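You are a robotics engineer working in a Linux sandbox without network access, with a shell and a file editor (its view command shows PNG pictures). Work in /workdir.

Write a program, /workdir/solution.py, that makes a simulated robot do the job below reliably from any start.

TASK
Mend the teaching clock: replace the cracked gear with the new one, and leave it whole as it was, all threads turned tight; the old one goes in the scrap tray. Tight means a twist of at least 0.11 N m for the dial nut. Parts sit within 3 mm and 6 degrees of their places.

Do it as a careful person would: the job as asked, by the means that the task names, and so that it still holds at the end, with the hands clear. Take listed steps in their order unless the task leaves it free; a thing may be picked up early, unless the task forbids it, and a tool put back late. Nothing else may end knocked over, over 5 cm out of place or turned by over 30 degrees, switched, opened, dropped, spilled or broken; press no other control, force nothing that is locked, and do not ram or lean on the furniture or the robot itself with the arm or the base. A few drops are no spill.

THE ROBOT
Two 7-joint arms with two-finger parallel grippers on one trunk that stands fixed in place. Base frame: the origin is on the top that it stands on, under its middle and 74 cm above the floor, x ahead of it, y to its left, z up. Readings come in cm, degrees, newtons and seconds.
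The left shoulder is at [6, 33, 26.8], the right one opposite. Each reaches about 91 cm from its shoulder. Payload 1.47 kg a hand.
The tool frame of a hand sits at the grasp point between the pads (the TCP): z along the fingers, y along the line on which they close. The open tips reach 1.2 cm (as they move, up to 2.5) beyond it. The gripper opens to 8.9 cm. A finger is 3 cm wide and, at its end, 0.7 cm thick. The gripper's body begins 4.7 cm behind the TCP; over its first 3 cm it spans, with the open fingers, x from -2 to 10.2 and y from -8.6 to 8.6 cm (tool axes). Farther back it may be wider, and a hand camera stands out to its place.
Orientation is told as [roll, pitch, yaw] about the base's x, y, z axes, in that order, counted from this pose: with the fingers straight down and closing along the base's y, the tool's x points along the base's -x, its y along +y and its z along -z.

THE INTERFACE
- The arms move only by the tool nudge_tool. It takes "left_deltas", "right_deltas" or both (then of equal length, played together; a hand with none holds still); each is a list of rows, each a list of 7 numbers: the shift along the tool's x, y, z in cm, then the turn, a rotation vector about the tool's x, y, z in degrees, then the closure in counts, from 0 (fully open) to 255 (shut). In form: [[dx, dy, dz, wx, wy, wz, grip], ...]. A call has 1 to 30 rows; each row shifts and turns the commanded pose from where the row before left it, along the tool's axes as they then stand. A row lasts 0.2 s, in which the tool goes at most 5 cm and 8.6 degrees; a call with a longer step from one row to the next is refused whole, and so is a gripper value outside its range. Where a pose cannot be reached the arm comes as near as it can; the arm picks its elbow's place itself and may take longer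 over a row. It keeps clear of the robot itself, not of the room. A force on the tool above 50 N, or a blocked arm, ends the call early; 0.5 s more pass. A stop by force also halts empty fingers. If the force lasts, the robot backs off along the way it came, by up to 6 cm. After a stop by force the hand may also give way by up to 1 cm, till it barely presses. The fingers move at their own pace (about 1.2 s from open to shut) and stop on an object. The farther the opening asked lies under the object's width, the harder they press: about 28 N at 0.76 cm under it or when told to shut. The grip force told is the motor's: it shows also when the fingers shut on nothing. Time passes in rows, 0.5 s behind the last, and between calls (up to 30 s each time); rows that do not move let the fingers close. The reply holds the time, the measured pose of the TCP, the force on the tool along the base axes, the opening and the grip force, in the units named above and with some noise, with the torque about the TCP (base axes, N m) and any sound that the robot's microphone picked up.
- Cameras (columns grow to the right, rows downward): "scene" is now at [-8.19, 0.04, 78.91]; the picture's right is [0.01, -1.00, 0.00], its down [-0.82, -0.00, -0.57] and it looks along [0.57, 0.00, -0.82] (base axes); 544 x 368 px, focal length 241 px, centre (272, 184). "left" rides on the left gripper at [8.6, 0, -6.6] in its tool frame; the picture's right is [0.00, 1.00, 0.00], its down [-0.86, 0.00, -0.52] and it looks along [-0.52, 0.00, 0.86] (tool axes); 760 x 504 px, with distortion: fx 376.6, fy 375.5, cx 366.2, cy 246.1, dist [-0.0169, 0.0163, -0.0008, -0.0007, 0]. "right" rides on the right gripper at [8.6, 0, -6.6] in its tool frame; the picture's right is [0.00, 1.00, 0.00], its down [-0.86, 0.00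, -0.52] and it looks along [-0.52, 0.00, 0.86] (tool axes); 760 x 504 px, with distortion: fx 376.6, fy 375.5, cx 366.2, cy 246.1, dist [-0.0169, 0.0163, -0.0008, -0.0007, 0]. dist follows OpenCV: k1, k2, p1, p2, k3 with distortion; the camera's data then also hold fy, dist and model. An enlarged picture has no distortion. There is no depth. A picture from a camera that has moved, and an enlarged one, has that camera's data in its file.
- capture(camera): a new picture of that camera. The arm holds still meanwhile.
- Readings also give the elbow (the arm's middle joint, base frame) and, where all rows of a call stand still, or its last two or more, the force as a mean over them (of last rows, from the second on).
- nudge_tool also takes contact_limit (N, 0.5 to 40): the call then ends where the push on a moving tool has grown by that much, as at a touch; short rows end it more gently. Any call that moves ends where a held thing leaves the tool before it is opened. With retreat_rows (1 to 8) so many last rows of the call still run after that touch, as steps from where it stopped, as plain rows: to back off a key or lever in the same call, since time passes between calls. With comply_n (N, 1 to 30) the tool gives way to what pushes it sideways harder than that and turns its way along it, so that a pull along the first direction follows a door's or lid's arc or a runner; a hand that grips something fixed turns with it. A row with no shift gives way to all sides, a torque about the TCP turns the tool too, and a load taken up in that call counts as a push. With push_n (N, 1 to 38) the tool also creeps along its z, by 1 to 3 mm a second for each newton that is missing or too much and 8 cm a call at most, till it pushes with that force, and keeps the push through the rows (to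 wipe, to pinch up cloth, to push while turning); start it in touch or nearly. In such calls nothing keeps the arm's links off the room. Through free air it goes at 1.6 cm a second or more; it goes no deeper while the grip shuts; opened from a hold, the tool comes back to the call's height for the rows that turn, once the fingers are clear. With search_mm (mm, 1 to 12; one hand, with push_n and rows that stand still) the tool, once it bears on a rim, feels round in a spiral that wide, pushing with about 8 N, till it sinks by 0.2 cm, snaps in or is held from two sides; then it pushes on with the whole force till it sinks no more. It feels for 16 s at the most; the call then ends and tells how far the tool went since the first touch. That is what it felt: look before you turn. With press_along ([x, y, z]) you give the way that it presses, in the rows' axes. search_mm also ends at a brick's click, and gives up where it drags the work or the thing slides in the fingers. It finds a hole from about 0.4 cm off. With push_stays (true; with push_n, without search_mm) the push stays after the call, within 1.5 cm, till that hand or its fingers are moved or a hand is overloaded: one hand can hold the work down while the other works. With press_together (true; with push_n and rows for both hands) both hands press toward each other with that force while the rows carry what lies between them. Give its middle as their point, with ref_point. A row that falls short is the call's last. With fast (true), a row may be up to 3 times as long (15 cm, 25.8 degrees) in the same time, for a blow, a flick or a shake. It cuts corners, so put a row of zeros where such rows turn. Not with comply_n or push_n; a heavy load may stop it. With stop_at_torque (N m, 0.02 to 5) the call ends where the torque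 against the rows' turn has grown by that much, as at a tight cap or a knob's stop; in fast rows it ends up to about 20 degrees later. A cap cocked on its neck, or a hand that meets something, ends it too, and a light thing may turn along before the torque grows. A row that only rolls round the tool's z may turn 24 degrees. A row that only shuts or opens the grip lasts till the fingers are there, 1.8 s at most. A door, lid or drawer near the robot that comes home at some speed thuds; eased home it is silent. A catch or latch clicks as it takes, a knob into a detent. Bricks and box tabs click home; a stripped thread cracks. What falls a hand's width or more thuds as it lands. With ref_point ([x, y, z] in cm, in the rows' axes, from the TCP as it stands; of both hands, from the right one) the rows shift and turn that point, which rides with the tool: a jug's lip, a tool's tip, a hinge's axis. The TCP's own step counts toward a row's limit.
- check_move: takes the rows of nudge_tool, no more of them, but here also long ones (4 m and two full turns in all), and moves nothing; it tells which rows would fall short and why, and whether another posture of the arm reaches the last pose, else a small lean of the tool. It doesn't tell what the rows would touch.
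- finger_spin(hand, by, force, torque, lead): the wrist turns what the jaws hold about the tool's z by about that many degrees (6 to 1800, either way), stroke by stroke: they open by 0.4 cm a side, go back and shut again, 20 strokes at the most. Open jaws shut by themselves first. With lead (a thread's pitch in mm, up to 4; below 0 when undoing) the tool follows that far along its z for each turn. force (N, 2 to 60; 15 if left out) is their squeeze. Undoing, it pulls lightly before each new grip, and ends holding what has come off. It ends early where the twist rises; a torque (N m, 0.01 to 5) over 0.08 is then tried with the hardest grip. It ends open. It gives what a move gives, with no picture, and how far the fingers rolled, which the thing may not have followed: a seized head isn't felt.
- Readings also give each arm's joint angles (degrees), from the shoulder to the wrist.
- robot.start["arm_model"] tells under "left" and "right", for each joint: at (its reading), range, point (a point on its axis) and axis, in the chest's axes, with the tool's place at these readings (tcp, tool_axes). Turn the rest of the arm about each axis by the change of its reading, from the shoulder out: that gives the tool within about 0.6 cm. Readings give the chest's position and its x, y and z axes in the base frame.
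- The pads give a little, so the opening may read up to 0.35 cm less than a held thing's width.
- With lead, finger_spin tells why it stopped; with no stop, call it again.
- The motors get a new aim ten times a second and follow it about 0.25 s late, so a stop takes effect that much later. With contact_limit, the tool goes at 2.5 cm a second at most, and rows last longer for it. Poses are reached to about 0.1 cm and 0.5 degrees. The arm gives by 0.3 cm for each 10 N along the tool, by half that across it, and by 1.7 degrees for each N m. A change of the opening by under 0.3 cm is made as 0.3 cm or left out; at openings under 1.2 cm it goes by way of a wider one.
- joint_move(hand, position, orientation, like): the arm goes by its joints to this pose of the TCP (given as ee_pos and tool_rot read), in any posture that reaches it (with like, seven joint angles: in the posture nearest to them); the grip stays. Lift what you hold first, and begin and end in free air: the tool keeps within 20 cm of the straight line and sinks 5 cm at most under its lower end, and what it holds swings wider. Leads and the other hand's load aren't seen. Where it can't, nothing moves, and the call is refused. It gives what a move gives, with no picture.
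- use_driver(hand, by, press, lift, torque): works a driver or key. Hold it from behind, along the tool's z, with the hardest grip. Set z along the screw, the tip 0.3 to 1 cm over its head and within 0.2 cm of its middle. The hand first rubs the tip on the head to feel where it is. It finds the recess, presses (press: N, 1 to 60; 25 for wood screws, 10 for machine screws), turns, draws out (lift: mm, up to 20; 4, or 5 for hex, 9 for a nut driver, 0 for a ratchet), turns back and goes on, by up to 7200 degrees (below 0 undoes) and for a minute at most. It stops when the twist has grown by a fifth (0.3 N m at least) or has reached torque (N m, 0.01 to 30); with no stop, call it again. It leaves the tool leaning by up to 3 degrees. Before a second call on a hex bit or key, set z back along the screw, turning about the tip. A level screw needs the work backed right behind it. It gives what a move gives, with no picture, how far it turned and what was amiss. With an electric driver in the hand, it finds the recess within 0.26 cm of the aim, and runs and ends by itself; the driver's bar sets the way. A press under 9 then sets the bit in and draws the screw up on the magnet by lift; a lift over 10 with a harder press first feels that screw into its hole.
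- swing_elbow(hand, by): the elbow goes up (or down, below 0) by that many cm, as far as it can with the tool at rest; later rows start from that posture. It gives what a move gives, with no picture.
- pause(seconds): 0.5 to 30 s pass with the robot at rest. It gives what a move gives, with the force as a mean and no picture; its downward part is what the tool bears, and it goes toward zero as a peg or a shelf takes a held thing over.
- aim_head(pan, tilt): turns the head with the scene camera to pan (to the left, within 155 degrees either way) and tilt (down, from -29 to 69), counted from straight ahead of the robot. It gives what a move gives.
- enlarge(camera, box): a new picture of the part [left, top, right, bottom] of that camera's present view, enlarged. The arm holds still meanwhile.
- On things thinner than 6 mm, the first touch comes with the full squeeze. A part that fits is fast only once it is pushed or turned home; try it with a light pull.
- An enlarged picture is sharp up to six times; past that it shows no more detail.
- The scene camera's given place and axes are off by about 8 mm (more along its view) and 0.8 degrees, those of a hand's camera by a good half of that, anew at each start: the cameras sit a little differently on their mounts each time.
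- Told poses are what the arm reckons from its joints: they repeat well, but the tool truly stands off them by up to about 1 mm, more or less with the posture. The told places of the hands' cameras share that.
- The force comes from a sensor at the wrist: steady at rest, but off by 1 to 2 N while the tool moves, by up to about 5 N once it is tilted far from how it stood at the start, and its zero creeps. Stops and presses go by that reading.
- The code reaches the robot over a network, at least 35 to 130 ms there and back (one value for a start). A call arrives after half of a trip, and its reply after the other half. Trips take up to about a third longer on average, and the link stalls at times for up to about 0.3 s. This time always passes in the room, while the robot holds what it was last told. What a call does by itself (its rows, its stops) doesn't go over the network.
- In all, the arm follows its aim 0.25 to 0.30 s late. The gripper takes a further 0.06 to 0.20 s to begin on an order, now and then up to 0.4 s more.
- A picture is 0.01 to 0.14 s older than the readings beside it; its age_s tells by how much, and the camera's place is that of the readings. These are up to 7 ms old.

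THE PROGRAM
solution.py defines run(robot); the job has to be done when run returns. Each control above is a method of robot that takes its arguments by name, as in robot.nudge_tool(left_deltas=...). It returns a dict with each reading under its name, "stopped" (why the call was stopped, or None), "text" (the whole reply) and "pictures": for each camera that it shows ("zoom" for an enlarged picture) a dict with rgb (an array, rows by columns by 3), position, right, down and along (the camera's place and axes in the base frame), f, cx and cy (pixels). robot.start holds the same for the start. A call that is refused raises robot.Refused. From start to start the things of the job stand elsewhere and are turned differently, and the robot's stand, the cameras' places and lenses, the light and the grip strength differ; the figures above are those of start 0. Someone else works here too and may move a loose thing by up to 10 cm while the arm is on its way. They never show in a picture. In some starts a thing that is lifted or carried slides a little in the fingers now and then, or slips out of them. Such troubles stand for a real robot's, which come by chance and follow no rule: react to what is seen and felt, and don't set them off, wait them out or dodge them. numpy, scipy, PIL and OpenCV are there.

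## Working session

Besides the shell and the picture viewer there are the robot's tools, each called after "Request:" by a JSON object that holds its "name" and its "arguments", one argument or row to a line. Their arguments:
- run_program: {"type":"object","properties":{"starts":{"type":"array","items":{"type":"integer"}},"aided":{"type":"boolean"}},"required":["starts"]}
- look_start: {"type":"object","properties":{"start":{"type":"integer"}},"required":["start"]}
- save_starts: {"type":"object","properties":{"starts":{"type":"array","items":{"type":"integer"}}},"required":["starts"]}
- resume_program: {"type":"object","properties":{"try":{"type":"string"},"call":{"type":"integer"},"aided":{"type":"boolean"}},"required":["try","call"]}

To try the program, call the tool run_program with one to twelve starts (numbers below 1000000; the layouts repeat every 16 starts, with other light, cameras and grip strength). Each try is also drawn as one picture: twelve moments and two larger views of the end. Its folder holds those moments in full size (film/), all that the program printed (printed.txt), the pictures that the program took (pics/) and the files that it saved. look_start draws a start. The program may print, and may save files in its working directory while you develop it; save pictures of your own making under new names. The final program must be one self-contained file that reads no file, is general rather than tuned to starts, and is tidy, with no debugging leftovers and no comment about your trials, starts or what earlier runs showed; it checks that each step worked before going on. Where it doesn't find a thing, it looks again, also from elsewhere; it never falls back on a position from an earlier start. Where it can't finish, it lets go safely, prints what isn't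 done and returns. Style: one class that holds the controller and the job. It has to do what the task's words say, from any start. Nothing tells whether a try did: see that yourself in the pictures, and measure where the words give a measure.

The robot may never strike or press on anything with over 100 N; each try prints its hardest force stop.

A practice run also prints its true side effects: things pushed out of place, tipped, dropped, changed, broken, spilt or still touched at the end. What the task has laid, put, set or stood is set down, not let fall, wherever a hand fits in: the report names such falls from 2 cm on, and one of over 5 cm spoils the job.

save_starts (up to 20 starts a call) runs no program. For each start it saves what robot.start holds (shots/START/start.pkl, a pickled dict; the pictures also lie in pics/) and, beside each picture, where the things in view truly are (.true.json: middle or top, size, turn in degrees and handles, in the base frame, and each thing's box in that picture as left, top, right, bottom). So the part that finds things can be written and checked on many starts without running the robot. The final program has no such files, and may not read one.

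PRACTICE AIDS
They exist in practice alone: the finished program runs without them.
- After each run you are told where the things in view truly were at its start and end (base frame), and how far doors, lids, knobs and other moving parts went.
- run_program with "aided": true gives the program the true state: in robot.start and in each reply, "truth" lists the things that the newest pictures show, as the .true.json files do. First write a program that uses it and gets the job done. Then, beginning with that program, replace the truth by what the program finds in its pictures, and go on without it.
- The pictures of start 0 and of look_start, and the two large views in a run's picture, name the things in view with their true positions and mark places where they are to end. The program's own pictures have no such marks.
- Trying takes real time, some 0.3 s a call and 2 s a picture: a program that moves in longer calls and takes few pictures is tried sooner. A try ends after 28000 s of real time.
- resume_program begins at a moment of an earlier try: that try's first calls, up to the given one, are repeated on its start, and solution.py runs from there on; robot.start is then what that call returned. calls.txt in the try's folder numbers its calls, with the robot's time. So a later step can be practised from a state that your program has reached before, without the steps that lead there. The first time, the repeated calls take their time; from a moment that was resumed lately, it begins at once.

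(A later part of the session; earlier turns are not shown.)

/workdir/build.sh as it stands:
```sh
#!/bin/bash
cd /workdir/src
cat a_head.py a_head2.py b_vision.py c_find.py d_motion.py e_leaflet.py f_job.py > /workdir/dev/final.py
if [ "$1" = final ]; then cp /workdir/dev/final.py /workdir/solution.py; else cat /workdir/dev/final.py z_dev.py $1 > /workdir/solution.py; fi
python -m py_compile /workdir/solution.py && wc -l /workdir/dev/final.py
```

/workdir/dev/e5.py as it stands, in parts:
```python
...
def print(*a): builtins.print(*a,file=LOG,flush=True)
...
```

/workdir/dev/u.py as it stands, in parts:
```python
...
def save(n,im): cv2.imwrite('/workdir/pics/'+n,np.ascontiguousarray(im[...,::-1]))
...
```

```bash
cd /workdir; awk 'length>120' src/[a-f]*.py; cp -r src src_v8; ./build.sh; python -c "import solution"; cat dev/sm.sh; sed -n 520,960p <(cat src/a_head.py src/a_head2.py src/d_motion.py)
```

```text
1788 /workdir/dev/final.py
#!/bin/bash
# summary of a run's logs
for d in /workdir/runs/$1_start*; do f=$d/log.txt
echo "$(basename $d): $(grep -c '> .*search(' $f) search, $(grep -c '> .*turn_over' $f) flip, $(grep -c '> .*tip_over' $f) tip, $(grep -c 'sear=' $f) spiral, $(grep '^> ' $f | sed 's/.*#[0-9]* //; s/put_away/-/; s/put_on/+/; s/ hand//; s/dial //; s/ gear//; s/[()]//g' | tail -n +4 | tr '\n' ' ') $(grep -o 'twist .*' $f | tr '\n' ' ') $(grep wall $f)"
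grep '^! \|Traceback' $f | cut -c1-150; done

    def shove(self, name, middle, reach, ways, length):
        """Pushes a part with the side of the shut fingers; tells whether there was room for that.

        The tips aim at middle and meet the part that reach before it. ways: (cost, direction) to choose from.
        """
        obstacles, choices = self.obstacles(name), []
        for (cost, way), heading, aside in product(ways, (90, -90), (0, -0.8, 0.8)):
            axes = self.facing(self.bearing(way) + heading)
            start = middle - way * (reach + 1.7) + axes[:, 0] * aside + UP * TIP
            crowding = max(self.crowding((start + way * far, axes), 0, obstacles) for far in np.linspace(0, length, 4))
            if crowding < 0.2 and self.reaches((start, axes)):
                effort = (5 * crowding + abs(aside) + abs(self.roll_of((start, axes))) / 500
                          + max(self.stretch((start, axes)) - self.span, 0))
                choices.append((cost + effort, start, axes, way))
        if not choices:
            return False
        _, start, axes, way = min(choices, key=lambda choice: choice[0])
        self.aim_jaws(0)
        if not self.travel((start, axes)):
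            self.shift(way * length, 0.2, contact_limit=4)
            self.shift(-way * 0.5)
        self.rise()
        self.strays.add(name)
        self.balked.clear()
        return True

    def tip_over(self, name):
        """Pushes a part that stands on its rim over onto its underside."""
        (position, axes), (radius, _, height) = self.poses[name], PARTS[name].discs[0]
        way = self.unit(-axes[:, 2] * [1, 1, 0])
        ways = [(0, way), (0, -way)] if name == NUT else [(0, way)]
        middle = position + axes[:, 2] * height / 2 + UP * 0.6 * radius
        return self.shove(name, middle, height / 2, ways, 1.4 + 0.7 * radius)

    def push_clear(self, name):
        """Pushes a part that lies too close to something into the open."""
        (position, axes), obstacles, ways = self.poses[name], self.obstacles(name), []
        middle = np.r_[position[:2], self.lowest(name, (position, axes)) + 0.3]
        walls = obstacles[obstacles[:, 3] > middle[2]]
        for angle in range(0, 360, 15):
            way = self.turn(UP * angle)[:, 0]
            track = middle + np.arange(5.0)[:, None] * way
            room = (np.linalg.norm(track[:, None, :2] - walls[:, :2], axis=2) - walls[:, 2]).min(1)
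            clear = room.min() > min(room[0], PARTS[name].discs[0][0] + 0.3) - 0.15
            if clear and (not PARTS[name].pointer or way @ axes[:, 0] > -0.3):
                ways.append((10 * (self.floor(track[-1]) < self.floor(middle)) - min(room[-1], 5), way))
        return self.shove(name, middle, PARTS[name].discs[0][0], ways, 6)

    def close_on(self, name, grasp):
        """Goes down around the part and shuts the jaws; tells whether they hold it."""
        pose, width = self.holding_pose(self.poses[name], grasp.hold), grasp.grip.width
        self.settle((pose[0] - pose[1][:, 2] * (HOVER - 0.4), pose[1]), 0.12)
        self.move(pose, 0.4, contact_limit=5)
        if np.linalg.norm(self.tool()[0] - pose[0]) < 0.4 and abs(self.jaws(0) - width) < min(0.35, 0.7 * width):
            position, axes = self.tool()
            x, _, z = (self.poses[name][0] - position) @ axes
            self.held, self.taken, self.hold = name, grasp.grip, (np.array([x, grasp.hold[0][1], z]), grasp.hold[1])
            self.balked.clear()
            return True
        self.balked.append(pose)
        self.let_go(grasp.opening)
        return False

    def let_go(self, opening=None, back=HOVER):
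        opening = opening or self.reading("opening") + 1.3
        self.held = None
        self.jaws(opening)
        self.shift(-back * self.tool()[1][:, 2], 1.5)

    def lift(self):
        """Draws the held part straight up, off its pin if it sits on one."""
        name = self.held
        clear = self.tool()[0][2] + (PARTS[name].pin - PARTS[name].seat[2] + 0.4 if name in self.stack else 1.2)
        for _ in range(5):
            if not self.shift(UP * max(clear - self.tool()[0][2], 0.1), 0.4, contact_limit=7):
                break
        else:
            self.let_go()
            raise Slipped(f"the {name} does not come free")
        if name in self.stack:
            self.stack.remove(name)
            self.misfits.discard(name)
        self.rise()

    def take(self, name, goal):
        """Picks a part up so that it is held upright."""
        for _ in range(8):
            if self.close_on(name, self.approach(name, goal)):
                self.lift()
                if self.taken.roll and not self.taken.makeshift:
                    self.turn_over()
                if self.taken is PARTS[name].grips[0]:
                    return
                self.park()
        raise Trouble(f"the {name} could not be gripped")

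    def offer(self):
        """Leans the hand so that the held part's flat end points up toward the other arm."""
        if not PARTS[self.held].pointer:
            self.hold = self.hold[0], self.hold[1] @ self.turn(UP * self.bearing(-self.hold[1][0]))
        x, y, _ = self.in_clock(AHEAD)
        spot = self.on_clock(x, min(y, 0), 16.5)
        heading = self.bearing((self.shoulder(self.other_hand()) - spot) * [1, 2.5, 0])
        position, axes = self.holding_pose((spot, self.facing(heading) @ self.turn([0, 55, 0])), self.hold)
        self.travel((position + UP * 2, self.facing(self.bearing(axes[:, 1]) + 90)))
        self.move((position, axes))
        self.check_hold()

    def pinch(self, pose):
        """Brings the fingers around a flat end that is held out; tells whether they shut on it."""
        position, axes = pose
        self.swing_to((position - axes[:, 2] * 6 + UP * 15, axes))
        self.aim_jaws(2.6)
        self.move((position - axes[:, 2] * 5, axes))
        self.settle((position - axes[:, 2] * 4, axes), 0.12)
        return not self.move(pose, 0.4, contact_limit=5) and self.jaws(0) < 0.8

    def take_back(self, name):
        grasp = self.grasp(PARTS[name].grips[0], 180 * (self.hold[1][0, 0] < 0))
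        self.aim_jaws(grasp.opening)
        for _ in range(3):
            position, axes = self.holding_pose(self.poses[name], grasp.hold)
            self.move((position - axes[:, 2] * 3, axes))
            self.poses[name], match = self.look_for(name, self.look(), self.poses[name], [0.2, 0.2, 0.2, 2, 2, 2])
            if match > 0.45 and self.close_on(name, grasp):
                return
        self.shift(-self.tool()[1][:, 2] * 8)
        with self.helper():
            self.shift(UP * (4 - self.tool()[0][2]), 0.4, contact_limit=3)
        raise Slipped(f"the {name} could not be taken back")

    def turn_over(self):
        """Rights the held part: the other hand takes it by its flat end, rolls it over and hands it back."""
        name, (x, z) = self.held, PARTS[self.held].handle
        if self.leaflet_way:
            raise Trouble(f"no hand is free to turn the {name} over")
        axes = np.array([[0, 0, -1], [1, 0, 0], [0, -1, 0]])
        hold = -np.array([x + TIP, 0, z]) @ axes, axes.T
        self.offer()
        pose = self.holding_pose(self.held_pose(), hold)
        with self.helper():
            home = self.tool(), self.reading("joint angles")
        try:
            with self.helper():
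                taken = self.pinch(pose)
            if taken:
                self.strays.add(name)
                self.let_go(back=6)
                with self.helper():
                    self.stroke(-180, 15)
                    position, axes = self.tool()
                self.poses[name] = position + axes @ hold[0], axes @ hold[1]
                self.take_back(name)
                self.strays.discard(name)
        finally:
            with self.helper():
                self.let_go(2.6, back=6)
                self.rise(40)
                self.swing_to(*home)
        position, axes = self.tool()
        self.move((position + UP * 2, self.facing(self.bearing(axes[:, 1]) + 90)))

    def held_pose(self):
        position, axes = self.tool()
        return position + axes @ self.hold[0], axes @ self.hold[1]

    def check_hold(self):
        """Measures how the part sits in the fingers now; gives the view."""
        name, view = self.held, self.look()
        pose, (position, axes) = self.held_pose(), self.tool()
        close = self.look_closely(view, self.hand, pose[0], max(PARTS[name].discs[0][0], 2.2))
        shapes = [self.silhouette(picture, name, pose[0]) for picture in (view, close)]
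        best = pose, 0.0
        for slide, turn in ((0, 0), (0, 8), (0, -8), (0.7, 0), (0.4, 16), (0.4, -16)):
            start = pose[0] + axes[:, 2] * slide, self.turn(pose[1][:, 2] * turn * bool(PARTS[name].pointer)) @ pose[1]
            result = self.fit(name, shapes, start, [0.2, 0.08, 0.3, 1.5, 5, 8], axes)
            best = max(best, result, key=lambda found: found[1])
            if best[1] > 0.9:
                break
        (place, turn), match = best
        if not PARTS[name].pointer:
            turn = turn @ self.turn(UP * self.bearing(pose[1][:, 0] @ turn))
        if match > 0.65:
            self.hold = (place - position) @ axes, axes.T @ turn
        return view, match > 0.65

    def lower(self, goal):
        """Sets the held part down at the goal; tells whether it came to rest there."""
        position, axes = self.holding_pose(goal, self.hold)
        self.move((np.r_[position[:2], self.tool()[0][2]], axes))
        self.move((position + UP * 3.2, axes))
        if not self.move((position + UP * 0.7, axes), 0.4, contact_limit=5):
            ground = self.lowest(self.held, goal)
            tips = position[2] + axes[2, 2] * self.finger_tip(self.reading("opening")) - abs(axes[2, :2]) @ [1.5, 2]
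            self.move((position - UP * min(0.6, tips - ground - 0.17), axes), 0.12, contact_limit=3)
        if self.held_pose()[0][2] > goal[0][2] + 1.1:
            self.rise()
            return False
        name, self.poses[self.held] = self.held, (np.r_[self.held_pose()[0][:2], goal[0][2]], goal[1])
        self.let_go()
        pose, match = self.look_for(name, self.look(), self.poses[name], LYING)
        if match < 0.7:
            self.strays.add(name)
        else:
            self.poses[name] = pose
        return True

    def free_place(self, name, taken=()):
        """A pose on the bare board, close to the dial, with room for the part and the fingers."""
        part, axes = PARTS[name], self.seat(name)[1]
        points, room = self.bare
        room = room.copy()
        for x, y, radius, _ in [*self.obstacles(name), *[(*place[:2], 1.5, 0) for place in taken]]:
            room = np.minimum(room, np.hypot(points[..., 0] - x, points[..., 1] - y) - radius)
        lack = np.maximum(4.6 - room, 0)
        for x in np.arange(3, part.pointer[3] + 1, 1.0) if part.pointer else ():
            columns, rows = np.round(self.turn(UP * part.turn)[:2, 0] * x / 0.2).astype(int)
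            lack = np.maximum(lack, 1.8 - np.roll(room, (-rows, -columns), (0, 1)))
        local, reach = self.in_clock(points), np.linalg.norm((points - self.shoulder())[..., :2], axis=-1)
        cost = (20 * lack + np.hypot(local[..., 0], local[..., 1]) + 2 * np.maximum(local[..., 1] - 2, 0)
                + 5 * abs(reach - np.clip(reach, 30, self.span - 2)))
        if self.leaflet_way:      # keep away from the arm that holds the leaflet
            arm = np.linspace(*[self.state[f"{self.other_hand()}_{joint}"][:2] for joint in ("elbow", "ee_pos")], 12)
            cost += 3 * np.maximum(20 - np.linalg.norm(points[..., None, :2] - arm, axis=-1).min(-1), 0)
        return points[np.unravel_index(cost.argmin(), cost.shape)], axes

    def park(self):
        """Lays the held part on the bare board."""
        taken = []
        for _ in range(4):
            position, axes = self.free_place(self.held, taken)
            axes = axes @ self.turn([self.taken.roll, 0, 0])
            position = position + UP * (BOARD_Z - self.lowest(self.held, (position, axes)))
            axes = self.reachable_turn(position, axes)
            self.travel(self.above((position, axes)))
            self.check_hold()
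            if self.lower((position, axes)):
                return
            taken.append(position)
        raise Trouble(f"there is no room to put the {self.held} down")

    def reachable_turn(self, position, axes):
        """The part's axes, turned no more than the wrist needs to put it there; a round part stays as it is."""
        if not PARTS[self.held].pointer:
            axes = self.turn(UP * (self.bearing(self.held_pose()[1][:, 0]) - self.bearing(axes[:, 0]))) @ axes
        obstacles = self.obstacles(self.held)

        def cost(turn):
            pose = self.holding_pose((position, self.turn(UP * turn) @ axes), self.hold)
            return abs(turn) + 999 * (not self.reaches(pose)) + 100 * self.crowding(pose, 3.5, obstacles)

        return self.turn(UP * min(range(-180, 180, 10), key=cost)) @ axes

    def scrap(self):
        """Lays the held gear in the tray."""
        for height in (TRAVEL_Z, 24, 24):
            self.travel(self.above((self.tray, self.reachable_turn(self.tray, np.eye(3))), height))
            tray = self.find_tray([self.check_hold()[0]])
            if tray is None:
                continue
            self.tray = tray
            if self.lower((tray, self.reachable_turn(tray, np.eye(3)))):
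                offset = self.in_clock(self.poses[OLD_GEAR][0]) - self.in_clock(tray)
                self.scrapped = OLD_GEAR not in self.strays and np.hypot(*offset[:2]) < 2
                return
        raise Trouble("the cracked gear could not be laid in the tray")

    # ------------------------------------------------------------------ work on the clock

    def inspect(self, name, view):
        """Pose of a part that ought to sit on its pin."""
        position, axes = self.seat(name)
        axes = self.turn(UP * self.bearing(self.poses[name][1][:, 0])) if PARTS[name].pointer else axes
        axes = axes @ self.turn([0, 4 * (name == MINUTE), 0])
        best = self.look_for(name, view, (position, axes), SEATED, covered=True)
        if best[1] < 0.7:
            for pose in [(position + UP * height, axes) for height in (0.8, 1.6)] + [self.poses[name]]:
                found = self.look_for(name, view, pose, SEATED, covered=True)
                best = found if found[1] > best[1] + 0.05 else best
        return best

    def check_clock(self):
        """Looks at the parts on the clock and notes those that do not sit right."""
        view = self.look()
        self.follow_dial(view)
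        for name in self.stack:
            (position, axes), match = self.inspect(name, view)
            place = self.seat(name)[0]
            if match > 0.5:
                self.poses[name] = position, axes
            unseated = name == self.stack[-1] and (match < 0.5 or abs(position[2] - place[2]) > 0.27)
            if unseated or abs(self.askew(name)) > 4.5:
                self.misfits.add(name)

    def askew(self, name):
        """By how much a hand on the clock points off its place."""
        turn = self.bearing(self.poses[name][1][:, 0]) - self.bearing(self.seat(name)[1][:, 0])
        return self.wrap(turn) if PARTS[name].pointer else 0

    def true_up(self, name):
        """Turns the hand that was just put on until it points right."""
        for _ in range(4):
            if abs(self.askew(name)) < 2.2 or not self.close_on(name, self.approach(name, self.seat(name))):
                return
            position, axes = self.held_pose()
            self.move(self.holding_pose((position, self.turn(-UP * self.askew(name)) @ axes), self.hold))
            self.let_go()
            self.misfits.discard(name)
            self.check_clock()

    def line_up(self, goal):
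        """Brings the held part's bore right over its pin; tells whether the hold allows it."""
        name = self.held
        for _ in range(3):
            view, seen = self.check_hold()
            self.follow_dial(view)
            position = np.r_[self.seat(name)[0][:2], PARTS[name].pin + 0.25]
            pose = self.holding_pose((position, goal), self.hold)
            if not seen or not self.reaches(pose) or self.tilt(-pose[1][:, 2]) > 25:
                return False
            near = np.linalg.norm(pose[0] - self.tool()[0]) < 0.4
            if near:
                self.settle(pose, 0.04)
                break
            self.settle((np.r_[pose[0][:2], max(pose[0][2], self.tool()[0][2] - 0.3)], pose[1]), 0.2)
            self.move(pose)
        return True

    def slide_on(self, name):
        """Slides the held gear or hand down its pin onto its seat."""
        part, (place, upright) = PARTS[name], self.seat(name)
        position, axes = self.holding_pose((place, upright), self.hold)
        if not self.reaches((position, axes)):
            return False
        self.travel((np.r_[position[:2], TRAVEL_Z], axes))
        on_pin = False
        for attempt in range(7):
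            if not on_pin and not self.line_up(upright):
                return False
            self.shift(UP * (place[2] - 0.3 - self.held_pose()[0][2]), 0.16, contact_limit=4)
            if self.held_pose()[0][2] < place[2] + 0.25:
                return True
            if attempt > 0:
                self.play([np.zeros(6)] * 3, push_n=7, search_mm=3)
            on_pin = self.held_pose()[0][2] < part.pin - 0.45
            if not on_pin:
                self.shift(UP * 0.45)
        return False

    def regrip_nut(self, roll, height):
        """Opens the fingers, rolls the wrist back and grips the nut anew, the tips at that height."""
        self.held = None
        self.jaws(4.0)
        self.stroke(roll - self.roll_of(self.tool()))
        self.move(self.rolled(self.on_clock(0, 0, height + TIP), roll))
        if abs(self.jaws(0) - PARTS[NUT].grips[0].width) > 0.35:
            raise Slipped("the nut is not on the arbor")

    def nut_is_free(self):
        """Pulls lightly at the gripped nut."""
        start = self.tool()[0][2]
        for needed in (0.1, 0.28):
            self.play([[0, 0, -0.11, 0, 0, 0]] * 2)
            if self.tool()[0][2] - start < needed:
                return False
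        return True

    def unscrew(self):
        """Turns the nut off the arbor and lifts it."""
        self.aim_jaws(4.0)
        self.travel(self.rolled(self.on_clock(0, 0, TRAVEL_Z), -WRIST_RANGE))
        view = self.look()
        self.follow_dial(view)
        (position, _), match = self.inspect(NUT, view)
        if match < 0.6:
            raise Trouble("the nut is not to be seen on the arbor")
        bottom = max(position[2], PARTS[NUT].seat[2])
        pose = self.rolled(self.on_clock(0, 0, bottom + 0.2 + TIP), -WRIST_RANGE)
        self.settle((pose[0] + UP * 2.6, pose[1]), 0.12)
        self.move(pose, 0.4, contact_limit=6)
        self.twist, rise = 0.0, PITCH * 2 * WRIST_RANGE / 360
        for _ in range(14):
            self.regrip_nut(-WRIST_RANGE, min(bottom, 7.95) + 0.15)
            self.stroke(2 * WRIST_RANGE, rise=rise)
            bottom += rise
            if self.nut_is_free():
                self.held, self.taken = NUT, PARTS[NUT].grips[0]
                self.hold = self.grasp(self.taken, 0).hold
                return self.lift()
        raise Trouble("the nut does not come off")

    def screw_on(self):
        """Starts the held nut on the arbor and turns it down until it bears."""
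        place, axes = self.rolled(self.seat(NUT)[0], WRIST_RANGE)
        heading = self.bearing(axes[:, 1]) - self.bearing(self.holding_pose((place, np.eye(3)), self.hold)[1][:, 1])
        upright = self.turn(UP * heading)
        position, axes = self.holding_pose((place, upright), self.hold)
        if self.tilt(-axes[:, 2]) > 6:
            return False
        self.travel((np.r_[position[:2], TRAVEL_Z], axes))
        for attempt in range(4):
            if not self.line_up(upright) or self.tilt(-self.tool()[1][:, 2]) > 6:
                return False
            self.shift(-UP * 1.0, 0.1, contact_limit=4)
            if attempt == 3:
                self.play([np.zeros(6)] * 3, push_n=6, search_mm=2)
            if self.held_pose()[0][2] < PARTS[NUT].pin - 0.1 or attempt == 3:
                break
            self.shift(UP * 0.35)
        self.shift(-UP * 0.1)
        self.stack.append(NUT)
        self.poses[NUT] = self.seat(NUT)
        self.held, sink = None, PITCH * 2 * WRIST_RANGE / 360
        for count in range(14):
            angle = -WRIST_RANGE - self.roll_of(self.tool())
            bears = self.stroke(angle, 23 if count < 6 else 10, -sink, stop_at_torque=0.07)
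            if bears and self.tighten():
                return True
            self.regrip_nut(WRIST_RANGE, 7.5)
        return True

    def tighten(self):
        """Turns the nut on in small steps, reading the twist; tells whether it took any."""
        self.jaws(4.0)
        self.stroke(60 - self.roll_of(self.tool()))
        self.move(self.rolled(self.on_clock(0, 0, 7.4 + TIP), 60))
        zero = self.moment()[2]
        self.jaws(0)
        self.twist = 0.0
        for step in range(60):
            self.play([[0, 0, 0, 0, 0, 3 if self.twist < 0.08 else 1], np.zeros(6), np.zeros(6)])
            self.twist = self.reading("moment")[2] - zero
            if self.twist > TIGHTEN_TO or step > 30 and self.twist < 0.05:
                break
        return self.twist > TIGHT + 0.02
```

Request:
{"name": "run_program", "arguments": {
  "starts": [9,25,41,57,73,137,153,169,185,139,155,171],
  "aided": true
}}

```text
start 9: the program ran to its end; ended at 612 s after 393 calls; force stops 0; side effects: none; picture: runs/046_start9/film.png
truly, at the start (base frame, cm): teaching clock dial middle [54.3, 2.6, 4.5], turned 46.0 degrees; hour hand middle [55.8, 2.5, 4.9], turned -6.0 degrees; minute hand middle [57.5, 5.1, 6.3], turned 38.0 degrees; dial nut middle [54.3, 2.6, 7.8], turned 46.0 degrees; cracked gear middle [57.3, -0.3, 3.9], turned 46.0 degrees; scrap tray top [31.8, -9.0, 1.2], turned 46.0 degrees; scrap tray middle [31.8, -9.0, 1.9], turned 46.0 degrees; clock lesson board middle [54.3, 2.6, 0.9], turned 46.0 degrees
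truly, at the end (base frame, cm): teaching clock dial middle [54.3, 2.6, 4.5], turned 46.0 degrees; new gear middle [57.4, -0.3, 3.9], turned 56.0 degrees; hour hand middle [55.3, 3.7, 4.9], turned 45.0 degrees; minute hand middle [51.5, 5.5, 6.3], turned 135.0 degrees; dial nut middle [54.3, 2.6, 7.8], turned -14.0 degrees; cracked gear middle [31.7, -9.0, 2.3], turned 44.0 degrees; scrap tray top [31.8, -9.0, 1.2], turned 46.0 degrees; leaflet middle [76.2, 13.9, 10.1], turned -176.0 degrees; clock lesson board middle [54.3, 2.6, 0.9], turned 46.0 degrees; scrap tray middle [31.8, -9.0, 1.9], turned 46.0 degrees
The clock is mended; the nut took 0.18 N m.

start 25: the program ran to its end; ended at 598 s after 368 calls; force stops 0; side effects: none; picture: runs/046_start25/film.png
truly, at the start (base frame, cm): teaching clock dial middle [54.3, 2.6, 4.5], turned 46.0 degrees; hour hand middle [55.8, 2.5, 4.9], turned -6.0 degrees; minute hand middle [57.5, 5.1, 6.3], turned 38.0 degrees; dial nut middle [54.3, 2.6, 7.8], turned 46.0 degrees; cracked gear middle [57.3, -0.3, 3.9], turned 46.0 degrees; scrap tray top [31.8, -9.0, 1.2], turned 46.0 degrees; scrap tray middle [31.8, -9.0, 1.9], turned 46.0 degrees; clock lesson board middle [54.3, 2.6, 0.9], turned 46.0 degrees
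truly, at the end (base frame, cm): teaching clock dial middle [54.3, 2.6, 4.5], turned 46.0 degrees; new gear middle [57.3, -0.3, 3.9], turned 48.0 degrees; hour hand middle [55.3, 3.7, 4.9], turned 46.0 degrees; minute hand middle [51.5, 5.5, 6.3], turned 134.0 degrees; dial nut middle [54.3, 2.6, 7.8], turned -27.0 degrees; cracked gear middle [31.6, -9.0, 2.3], turned 47.0 degrees; scrap tray top [31.8, -9.0, 1.2], turned 46.0 degrees; leaflet middle [76.3, 14.1, 10.1], turned -175.0 degrees; clock lesson board middle [54.3, 2.6, 0.9], turned 46.0 degrees; scrap tray middle [31.8, -9.0, 1.9], turned 46.0 degrees
The clock is mended; the nut took 0.18 N m.

start 41: the program ran to its end; ended at 554 s after 351 calls; force stops 0; side effects: none; picture: runs/046_start41/film.png
truly, at the start (base frame, cm): teaching clock dial middle [54.3, 2.6, 4.5], turned 46.0 degrees; hour hand middle [55.8, 2.5, 4.9], turned -6.0 degrees; minute hand middle [57.5, 5.1, 6.3], turned 38.0 degrees; dial nut middle [54.3, 2.6, 7.8], turned 46.0 degrees; cracked gear middle [57.3, -0.3, 3.9], turned 46.0 degrees; scrap tray top [31.8, -9.0, 1.2], turned 46.0 degrees; scrap tray middle [31.8, -9.0, 1.9], turned 46.0 degrees; clock lesson board middle [54.3, 2.6, 0.9], turned 46.0 degrees; leaflet middle [76.4, 14.5, 10.1], turned -174.0 degrees
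truly, at the end (base frame, cm): teaching clock dial middle [54.4, 2.7, 4.5], turned 46.0 degrees; new gear middle [57.4, -0.3, 3.9], turned 48.0 degrees; hour hand middle [55.4, 3.7, 4.9], turned 46.0 degrees; minute hand middle [51.5, 5.5, 6.3], turned 135.0 degrees; dial nut middle [54.4, 2.7, 7.8], turned 8.0 degrees; cracked gear middle [31.8, -9.0, 2.3], turned 47.0 degrees; scrap tray top [31.9, -9.0, 1.2], turned 46.0 degrees; leaflet middle [76.3, 14.3, 10.1], turned -174.0 degrees; clock lesson board middle [54.3, 2.7, 0.9], turned 46.0 degrees; scrap tray middle [31.9, -9.0, 1.9], turned 46.0 degrees
The clock is mended; the nut took 0.18 N m.

start 57: the program ran to its end; ended at 549 s after 344 calls; force stops 0; side effects: none; picture: runs/046_start57/film.png
truly, at the start (base frame, cm): teaching clock dial middle [54.3, 2.6, 4.5], turned 46.0 degrees; hour hand middle [55.8, 2.5, 4.9], turned -6.0 degrees; minute hand middle [57.5, 5.1, 6.3], turned 38.0 degrees; dial nut middle [54.3, 2.6, 7.8], turned 46.0 degrees; cracked gear middle [57.3, -0.3, 3.9], turned 46.0 degrees; scrap tray top [31.8, -9.0, 1.2], turned 46.0 degrees; scrap tray middle [31.8, -9.0, 1.9], turned 46.0 degrees; clock lesson board middle [54.3, 2.6, 0.9], turned 46.0 degrees
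truly, at the end (base frame, cm): teaching clock dial middle [54.4, 2.6, 4.5], turned 46.0 degrees; new gear middle [57.4, -0.3, 3.9], turned 46.0 degrees; hour hand middle [55.4, 3.6, 4.9], turned 46.0 degrees; minute hand middle [51.6, 5.5, 6.3], turned 134.0 degrees; dial nut middle [54.4, 2.6, 7.8], turned -3.0 degrees; cracked gear middle [32.0, -9.0, 2.3], turned 47.0 degrees; scrap tray top [31.9, -9.0, 1.2], turned 46.0 degrees; leaflet middle [76.3, 14.0, 10.1], turned -174.0 degrees; clock lesson board middle [54.3, 2.6, 0.9], turned 46.0 degrees; scrap tray middle [31.9, -9.0, 1.9], turned 46.0 degrees
The clock is mended; the nut took 0.18 N m.

start 73: the program ran to its end; ended at 595 s after 366 calls; force stops 0; side effects: none; picture: runs/046_start73/film.png
truly, at the start (base frame, cm): teaching clock dial middle [54.3, 2.6, 4.5], turned 46.0 degrees; new gear middle [72.2, 11.0, 1.9], turned 46.0 degrees; hour hand middle [55.8, 2.5, 4.9], turned -6.0 degrees; minute hand middle [57.5, 5.1, 6.3], turned 38.0 degrees; dial nut middle [54.3, 2.6, 7.8], turned 46.0 degrees; cracked gear middle [57.3, -0.3, 3.9], turned 46.0 degrees; scrap tray top [31.8, -9.0, 1.2], turned 46.0 degrees; scrap tray middle [31.8, -9.0, 1.9], turned 46.0 degrees; clock lesson board middle [54.3, 2.6, 0.9], turned 46.0 degrees; leaflet middle [76.4, 14.5, 10.1], turned -174.0 degrees
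truly, at the end (base frame, cm): teaching clock dial middle [54.3, 2.7, 4.5], turned 46.0 degrees; new gear middle [57.4, -0.2, 3.9], turned 51.0 degrees; hour hand middle [55.3, 3.7, 4.9], turned 46.0 degrees; minute hand middle [51.5, 5.6, 6.3], turned 134.0 degrees; dial nut middle [54.3, 2.7, 7.8], turned -5.0 degrees; cracked gear middle [31.7, -9.0, 2.3], turned 47.0 degrees; scrap tray top [31.8, -8.9, 1.2], turned 46.0 degrees; leaflet middle [76.2, 14.5, 10.1], turned -175.0 degrees; clock lesson board middle [54.3, 2.7, 0.9], turned 46.0 degrees; scrap tray middle [31.8, -8.9, 1.9], turned 46.0 degrees
The clock is mended; the nut took 0.18 N m.

start 137: the program ran to its end; ended at 525 s after 325 calls; force stops 0; side effects: none; picture: runs/046_start137/film.png
truly, at the start (base frame, cm): teaching clock dial middle [54.3, 2.6, 4.5], turned 46.0 degrees; hour hand middle [55.8, 2.5, 4.9], turned -6.0 degrees; minute hand middle [57.5, 5.1, 6.3], turned 38.0 degrees; dial nut middle [54.3, 2.6, 7.8], turned 46.0 degrees; cracked gear middle [57.3, -0.3, 3.9], turned 46.0 degrees; scrap tray top [31.8, -9.0, 1.2], turned 46.0 degrees; scrap tray middle [31.8, -9.0, 1.9], turned 46.0 degrees; clock lesson board middle [54.3, 2.6, 0.9], turned 46.0 degrees
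truly, at the end (base frame, cm): teaching clock dial middle [54.3, 2.6, 4.5], turned 46.0 degrees; new gear middle [57.3, -0.4, 3.9], turned 53.0 degrees; hour hand middle [55.3, 3.6, 4.9], turned 46.0 degrees; minute hand middle [51.4, 5.4, 6.3], turned 135.0 degrees; dial nut middle [54.3, 2.6, 7.8], turned -27.0 degrees; cracked gear middle [31.9, -9.0, 2.3], turned 48.0 degrees; scrap tray top [31.8, -9.0, 1.2], turned 46.0 degrees; leaflet middle [76.3, 14.5, 10.1], turned -174.0 degrees; clock lesson board middle [54.3, 2.6, 0.9], turned 46.0 degrees; scrap tray middle [31.8, -9.0, 1.9], turned 46.0 degrees
The clock is mended; the nut took 0.18 N m.

start 153: the program ran to its end; ended at 558 s after 343 calls; force stops 0; side effects: none; picture: runs/046_start153/film.png
truly, at the start (base frame, cm): teaching clock dial middle [54.3, 2.6, 4.5], turned 46.0 degrees; hour hand middle [55.8, 2.5, 4.9], turned -6.0 degrees; minute hand middle [57.5, 5.1, 6.3], turned 38.0 degrees; dial nut middle [54.3, 2.6, 7.8], turned 46.0 degrees; cracked gear middle [57.3, -0.3, 3.9], turned 46.0 degrees; scrap tray top [31.8, -9.0, 1.2], turned 46.0 degrees; scrap tray middle [31.8, -9.0, 1.9], turned 46.0 degrees; clock lesson board middle [54.3, 2.6, 0.9], turned 46.0 degrees; leaflet middle [76.4, 14.5, 10.1], turned -174.0 degrees
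truly, at the end (base frame, cm): teaching clock dial middle [54.4, 2.7, 4.5], turned 46.0 degrees; new gear middle [57.4, -0.3, 3.9], turned 45.0 degrees; hour hand middle [55.4, 3.7, 4.9], turned 46.0 degrees; minute hand middle [51.4, 5.5, 6.3], turned 136.0 degrees; dial nut middle [54.4, 2.7, 7.8], turned 6.0 degrees; cracked gear middle [31.9, -8.9, 2.3], turned 44.0 degrees; scrap tray top [31.9, -8.9, 1.2], turned 46.0 degrees; leaflet middle [76.3, 14.3, 10.1], turned -174.0 degrees; clock lesson board middle [54.3, 2.7, 0.9], turned 46.0 degrees; scrap tray middle [31.9, -8.9, 1.9], turned 46.0 degrees
The clock is mended; the nut took 0.19 N m.

start 169: the program ran to its end; ended at 584 s after 346 calls; force stops 0; side effects: none; picture: runs/046_start169/film.png
truly, at the start (base frame, cm): teaching clock dial middle [54.3, 2.6, 4.5], turned 46.0 degrees; hour hand middle [55.8, 2.5, 4.9], turned -6.0 degrees; minute hand middle [57.5, 5.1, 6.3], turned 38.0 degrees; dial nut middle [54.3, 2.6, 7.8], turned 46.0 degrees; cracked gear middle [57.3, -0.3, 3.9], turned 46.0 degrees; scrap tray top [31.8, -9.0, 1.2], turned 46.0 degrees; scrap tray middle [31.8, -9.0, 1.9], turned 46.0 degrees; clock lesson board middle [54.3, 2.6, 0.9], turned 46.0 degrees
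truly, at the end (base frame, cm): teaching clock dial middle [54.3, 2.7, 4.5], turned 46.0 degrees; new gear middle [57.3, -0.2, 3.9], turned 45.0 degrees; hour hand middle [55.3, 3.7, 4.9], turned 46.0 degrees; minute hand middle [51.4, 5.5, 6.3], turned 135.0 degrees; dial nut middle [54.3, 2.7, 7.8], turned 56.0 degrees; cracked gear middle [31.9, -8.8, 2.3], turned 47.0 degrees; scrap tray top [31.8, -8.9, 1.2], turned 46.0 degrees; leaflet middle [76.3, 14.5, 10.1], turned -174.0 degrees; clock lesson board middle [54.3, 2.7, 0.9], turned 46.0 degrees; scrap tray middle [31.8, -8.9, 1.9], turned 46.0 degrees
The clock is mended; the nut took 0.18 N m.

start 185: the program ran to its end; ended at 545 s after 345 calls; force stops 0; side effects: none; picture: runs/046_start185/film.png
truly, at the start (base frame, cm): teaching clock dial middle [54.3, 2.6, 4.5], turned 46.0 degrees; hour hand middle [55.8, 2.5, 4.9], turned -6.0 degrees; minute hand middle [57.5, 5.1, 6.3], turned 38.0 degrees; dial nut middle [54.3, 2.6, 7.8], turned 46.0 degrees; cracked gear middle [57.3, -0.3, 3.9], turned 46.0 degrees; scrap tray top [31.8, -9.0, 1.2], turned 46.0 degrees; scrap tray middle [31.8, -9.0, 1.9], turned 46.0 degrees; clock lesson board middle [54.3, 2.6, 0.9], turned 46.0 degrees; leaflet middle [76.4, 14.5, 10.1], turned -174.0 degrees
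truly, at the end (base frame, cm): teaching clock dial middle [54.3, 2.6, 4.5], turned 46.0 degrees; new gear middle [57.3, -0.3, 3.9], turned 47.0 degrees; hour hand middle [55.3, 3.6, 4.9], turned 46.0 degrees; minute hand middle [51.4, 5.4, 6.3], turned 135.0 degrees; dial nut middle [54.3, 2.6, 7.8], turned -2.0 degrees; cracked gear middle [31.9, -9.0, 2.3], turned 47.0 degrees; scrap tray top [31.8, -9.0, 1.2], turned 46.0 degrees; leaflet middle [76.3, 14.4, 10.1], turned -175.0 degrees; clock lesson board middle [54.3, 2.6, 0.9], turned 46.0 degrees; scrap tray middle [31.8, -9.0, 1.9], turned 46.0 degrees
The clock is mended; the nut took 0.18 N m.

start 139: the program ran to its end; ended at 558 s after 351 calls; force stops 0; side effects: none; picture: runs/046_start139/film.png
truly, at the start (base frame, cm): teaching clock dial middle [46.0, -5.5, 4.5], turned 40.0 degrees; new gear middle [64.6, 1.1, 1.9], turned 40.0 degrees; scrap tray top [22.4, -14.8, 1.2], turned 40.0 degrees; leaflet middle [43.8, -10.8, 10.0], turned 45.0 degrees; clock lesson board middle [45.9, -5.5, 0.9], turned 40.0 degrees; scrap tray middle [22.4, -14.8, 1.9], turned 40.0 degrees
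truly, at the end (base frame, cm): teaching clock dial middle [45.9, -5.5, 4.5], turned 40.0 degrees; new gear middle [48.6, -8.7, 3.9], turned 40.0 degrees; hour hand middle [47.0, -4.5, 4.9], turned 40.0 degrees; minute hand middle [43.4, -2.3, 6.3], turned 129.0 degrees; dial nut middle [45.9, -5.5, 7.8], turned 24.0 degrees; cracked gear middle [22.1, -14.9, 2.3], turned 40.0 degrees; scrap tray top [22.4, -14.8, 1.2], turned 40.0 degrees; leaflet middle [43.3, -10.4, 10.1], turned 47.0 degrees; scrap tray middle [22.4, -14.8, 1.9], turned 40.0 degrees
The clock is mended; the nut took 0.18 N m.

start 155: the program ran to its end; ended at 599 s after 375 calls; force stops 0; side effects: none; picture: runs/046_start155/film.png
truly, at the start (base frame, cm): teaching clock dial middle [46.0, -5.5, 4.5], turned 40.0 degrees; scrap tray top [22.4, -14.8, 1.2], turned 40.0 degrees; leaflet middle [43.8, -10.8, 10.0], turned 45.0 degrees; clock lesson board middle [45.9, -5.5, 0.9], turned 40.0 degrees; scrap tray middle [22.4, -14.8, 1.9], turned 40.0 degrees
truly, at the end (base frame, cm): teaching clock dial middle [46.0, -5.5, 4.5], turned 40.0 degrees; new gear middle [48.7, -8.7, 3.9], turned 38.0 degrees; hour hand middle [47.1, -4.6, 4.9], turned 39.0 degrees; minute hand middle [43.4, -2.4, 6.3], turned 130.0 degrees; dial nut middle [46.0, -5.5, 7.8], turned 22.0 degrees; cracked gear middle [22.2, -14.9, 2.3], turned 41.0 degrees; scrap tray top [22.4, -14.8, 1.2], turned 40.0 degrees; leaflet middle [42.9, -10.5, 10.1], turned 47.0 degrees; scrap tray middle [22.4, -14.8, 1.9], turned 40.0 degrees; clock lesson board middle [45.9, -5.4, 0.9], turned 40.0 degrees
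The clock is mended; the nut took 0.18 N m.

start 171: the program ran to its end; ended at 602 s after 376 calls; force stops 0; side effects: none; picture: runs/046_start171/film.png
truly, at the start (base frame, cm): teaching clock dial middle [46.0, -5.5, 4.5], turned 40.0 degrees; scrap tray top [22.4, -14.8, 1.2], turned 40.0 degrees; leaflet middle [43.8, -10.8, 10.0], turned 45.0 degrees; clock lesson board middle [45.9, -5.5, 0.9], turned 40.0 degrees; scrap tray middle [22.4, -14.8, 1.9], turned 40.0 degrees
truly, at the end (base frame, cm): teaching clock dial middle [46.0, -5.5, 4.5], turned 40.0 degrees; new gear middle [48.7, -8.7, 3.9], turned 39.0 degrees; hour hand middle [47.1, -4.5, 4.9], turned 41.0 degrees; minute hand middle [43.4, -2.4, 6.3], turned 130.0 degrees; dial nut middle [46.0, -5.5, 7.8], turned 29.0 degrees; cracked gear middle [22.6, -14.8, 2.3], turned 41.0 degrees; scrap tray top [22.4, -14.8, 1.2], turned 40.0 degrees; leaflet middle [43.0, -10.6, 10.1], turned 47.0 degrees; scrap tray middle [22.4, -14.8, 1.9], turned 40.0 degrees
The clock is mended; the nut took 0.18 N m.
```

View /workdir/runs/046_start153/film.png

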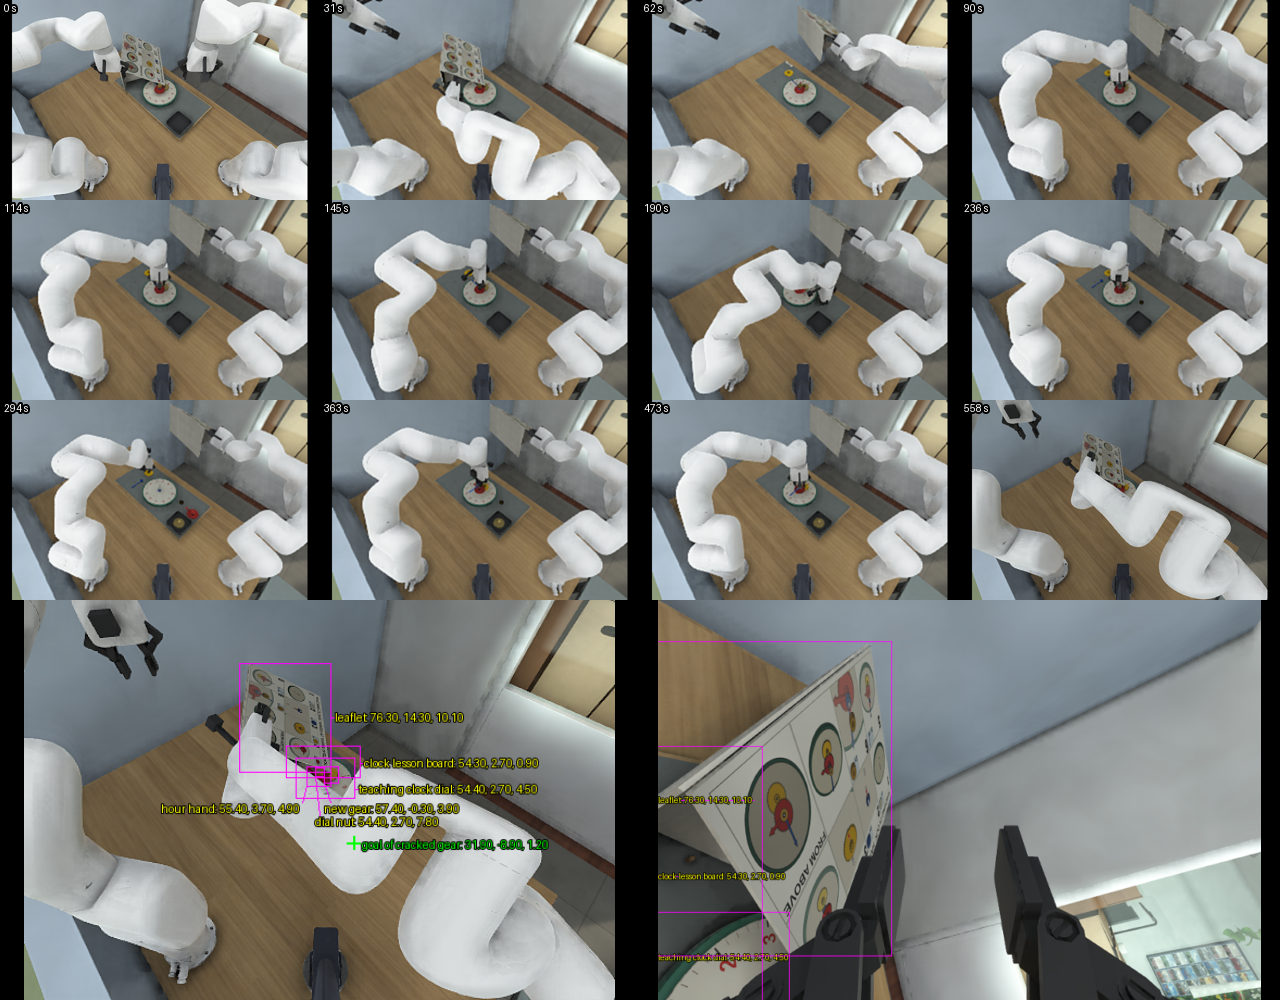

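```bash
cd /workdir; dev/sm.sh 046; ./build.sh final; python -c "import solution"; md5sum solution.py; wc -l solution.py; grep -n "truth\|open(\|pickle\|imwrite\|trace" solution.py
```

```text
046_start137: 0 search, 0 flip, 0 tip, 0 spiral, -nut -minute -hour -cracked +new +hour +minute +nut withdraw  twist 0.180  wall 1825
046_start139: 0 search, 0 flip, 0 tip, 1 spiral, -nut -minute -hour -cracked +new +hour +minute +nut withdraw  twist 0.180  wall 2047
046_start153: 0 search, 0 flip, 0 tip, 0 spiral, -nut -minute -hour -cracked +new +hour +minute +nut withdraw  twist 0.190  wall 1916
046_start155: 1 search, 0 flip, 0 tip, 2 spiral, -nut -minute -hour note_loss -hour note_loss -hour -cracked +new +hour +minute +nut withdraw  twist 0.180  wall 2175
! put_away Slipped('a part slipped out of the fingers')
! put_away Slipped('the hour hand has fallen back on its pin')
046_start169: 0 search, 0 flip, 0 tip, 1 spiral, -nut -minute -hour -cracked +new +hour +minute +nut withdraw  twist 0.180  wall 1987
046_start171: 1 search, 0 flip, 0 tip, 1 spiral, -nut -minute -hour -cracked +new +hour +minute +nut withdraw  twist 0.180  wall 2135
046_start185: 0 search, 0 flip, 0 tip, 1 spiral, -nut -minute -hour -cracked +new +hour +minute +nut withdraw  twist 0.180  wall 2009
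046_start25: 0 search, 0 flip, 0 tip, 0 spiral, -nut -minute -hour -cracked +new +hour +minute +nut withdraw  twist 0.020 twist 0.180  wall 2287
046_start41: 0 search, 0 flip, 0 tip, 2 spiral, -nut -minute -hour -cracked +new +hour +minute +nut withdraw  twist 0.180  wall 2020
046_start57: 0 search, 0 flip, 0 tip, 1 spiral, -nut -minute -hour -cracked +new +hour +minute +nut withdraw  twist 0.180  wall 2009
046_start73: 1 search, 0 flip, 0 tip, 2 spiral, -nut -minute -hour -cracked +new +hour note_loss +hour +minute +nut withdraw  twist 0.180  wall 2129
! put_on Slipped('a part slipped out of the fingers')
046_start9: 1 search, 0 flip, 0 tip, 2 spiral, -nut -minute -hour -cracked +new +hour +minute +nut +nut withdraw  twist 0.180  wall 2172
1788 /workdir/dev/final.py
524cfa9295f44f5319a90d850cab3800  solution.py
1788 solution.py
1640:    def retrace(self, pose, posture):
1671:                self.retrace(pose, posture)
```

```bash
cd /workdir; ls pics | head -50; ls dev | head -150; ls -d runs/* | head -20
```

```text
a.png
all_scene.png
b.png
c.png
br.sh
cal.pkl
cal.py
e1.py
e2.py
e3.py
e4.py
e5.py
ed.py
final.py
final_039.py
fp.py
hp.py
kin.py
lg.sh
lib0.py
mk_state.py
mont.py
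n0.py
n1.py
n2.py
n20.py
n21.py
n22.py
n23.py
n24.py
n25.py
n30.py
n31.py
n40.py
n41.py
n42.py
n43.py
n44.py
n50.py
n51.py
n52.py
n53.pkl
n53.py
n54.py
n55.py
n56.py
n57.py
n58.py
n59.py
n60.py
p1.py
p1b.py
p2.py
pv.py
q1.py
res.py
short.py
sm.sh
state_0.pkl
state_2.pkl
state_8.pkl
sv.py
t0.py
t1.py
t137.py
t2.py
t3.py
t4.py
u.py
v1.py
v2.py
v3.py
v4.py
v5.py
x1.py
x139.py
x9.py
xdrop.py
xleaf.py
xleaf2.py
xleaf3.py
xleaf4.py
xleaf5.py
xleaf6.py
xleaf7.py
xplace.py
xshove.py
runs/002_start9
runs/003_start11
runs/004_start2
runs/006_start2
runs/007_start2
runs/008_start2
runs/009_start1
runs/009_start12
runs/009_start5
runs/009_start8
runs/010_start0
runs/010_start1
runs/010_start12
runs/010_start2
runs/010_start3
runs/010_start4
runs/010_start6
runs/010_start8
runs/011_start0
runs/011_start2
```

```bash
cd /workdir; ls -d runs/00* ; ls runs/002_start9 runs/002_start9/pics runs/004_start2/pics | head -80; find runs/00* -name "*zoom*.png" | head -30
```

```text
runs/002_start9
runs/003_start11
runs/004_start2
runs/006_start2
runs/007_start2
runs/008_start2
runs/009_start1
runs/009_start12
runs/009_start5
runs/009_start8
runs/002_start9:
pics

runs/002_start9/pics:
000_left.json
000_left.png
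000_right.json
000_right.png
000_scene.json
000_scene.png

runs/004_start2/pics:
000_left.json
000_left.png
000_right.json
000_right.png
000_scene.json
000_scene.png
001_zoom.json
001_zoom.png
002_zoom.json
002_zoom.png
003_zoom.json
003_zoom.png
004_zoom.json
004_zoom.png
runs/004_start2/pics/004_zoom.png
runs/004_start2/pics/001_zoom.png
runs/004_start2/pics/003_zoom.png
runs/004_start2/pics/002_zoom.png
runs/006_start2/pics/011_zoom.png
runs/006_start2/pics/033_zoom.png
runs/006_start2/pics/020_zoom.png
runs/006_start2/pics/030_zoom.png
runs/006_start2/pics/006_zoom.png
runs/006_start2/pics/024_zoom.png
runs/006_start2/pics/015_zoom.png
runs/007_start2/pics/011_zoom.png
runs/007_start2/pics/023_zoom.png
runs/007_start2/pics/007_zoom.png
runs/007_start2/pics/019_zoom.png
runs/007_start2/pics/015_zoom.png
runs/008_start2/pics/106_zoom.png
runs/008_start2/pics/080_zoom.png
runs/008_start2/pics/057_zoom.png
runs/008_start2/pics/101_zoom.png
runs/008_start2/pics/070_zoom.png
runs/008_start2/pics/091_zoom.png
runs/008_start2/pics/052_zoom.png
runs/008_start2/pics/062_zoom.png
runs/008_start2/pics/045_zoom.png
runs/008_start2/pics/096_zoom.png
runs/008_start2/pics/110_zoom.png
runs/008_start2/pics/064_zoom.png
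runs/008_start2/pics/084_zoom.png
runs/008_start2/pics/098_zoom.png
```

```bash
cd /workdir; python - <<'E'
from PIL import Image
ims=[Image.open(f'runs/004_start2/pics/00{i}_zoom.png') for i in (1,2,3,4)]
print([i.size for i in ims])
w=max(i.size[0] for i in ims);h=max(i.size[1] for i in ims)
M=Image.new('RGB',(2*w,2*h))
for k,i in enumerate(ims): M.paste(i,((k%2)*w,(k//2)*h))
M.save('dev/leaf_check.png')
E
```

```text
[(544, 368), (544, 368), (544, 368), (544, 368)]
```

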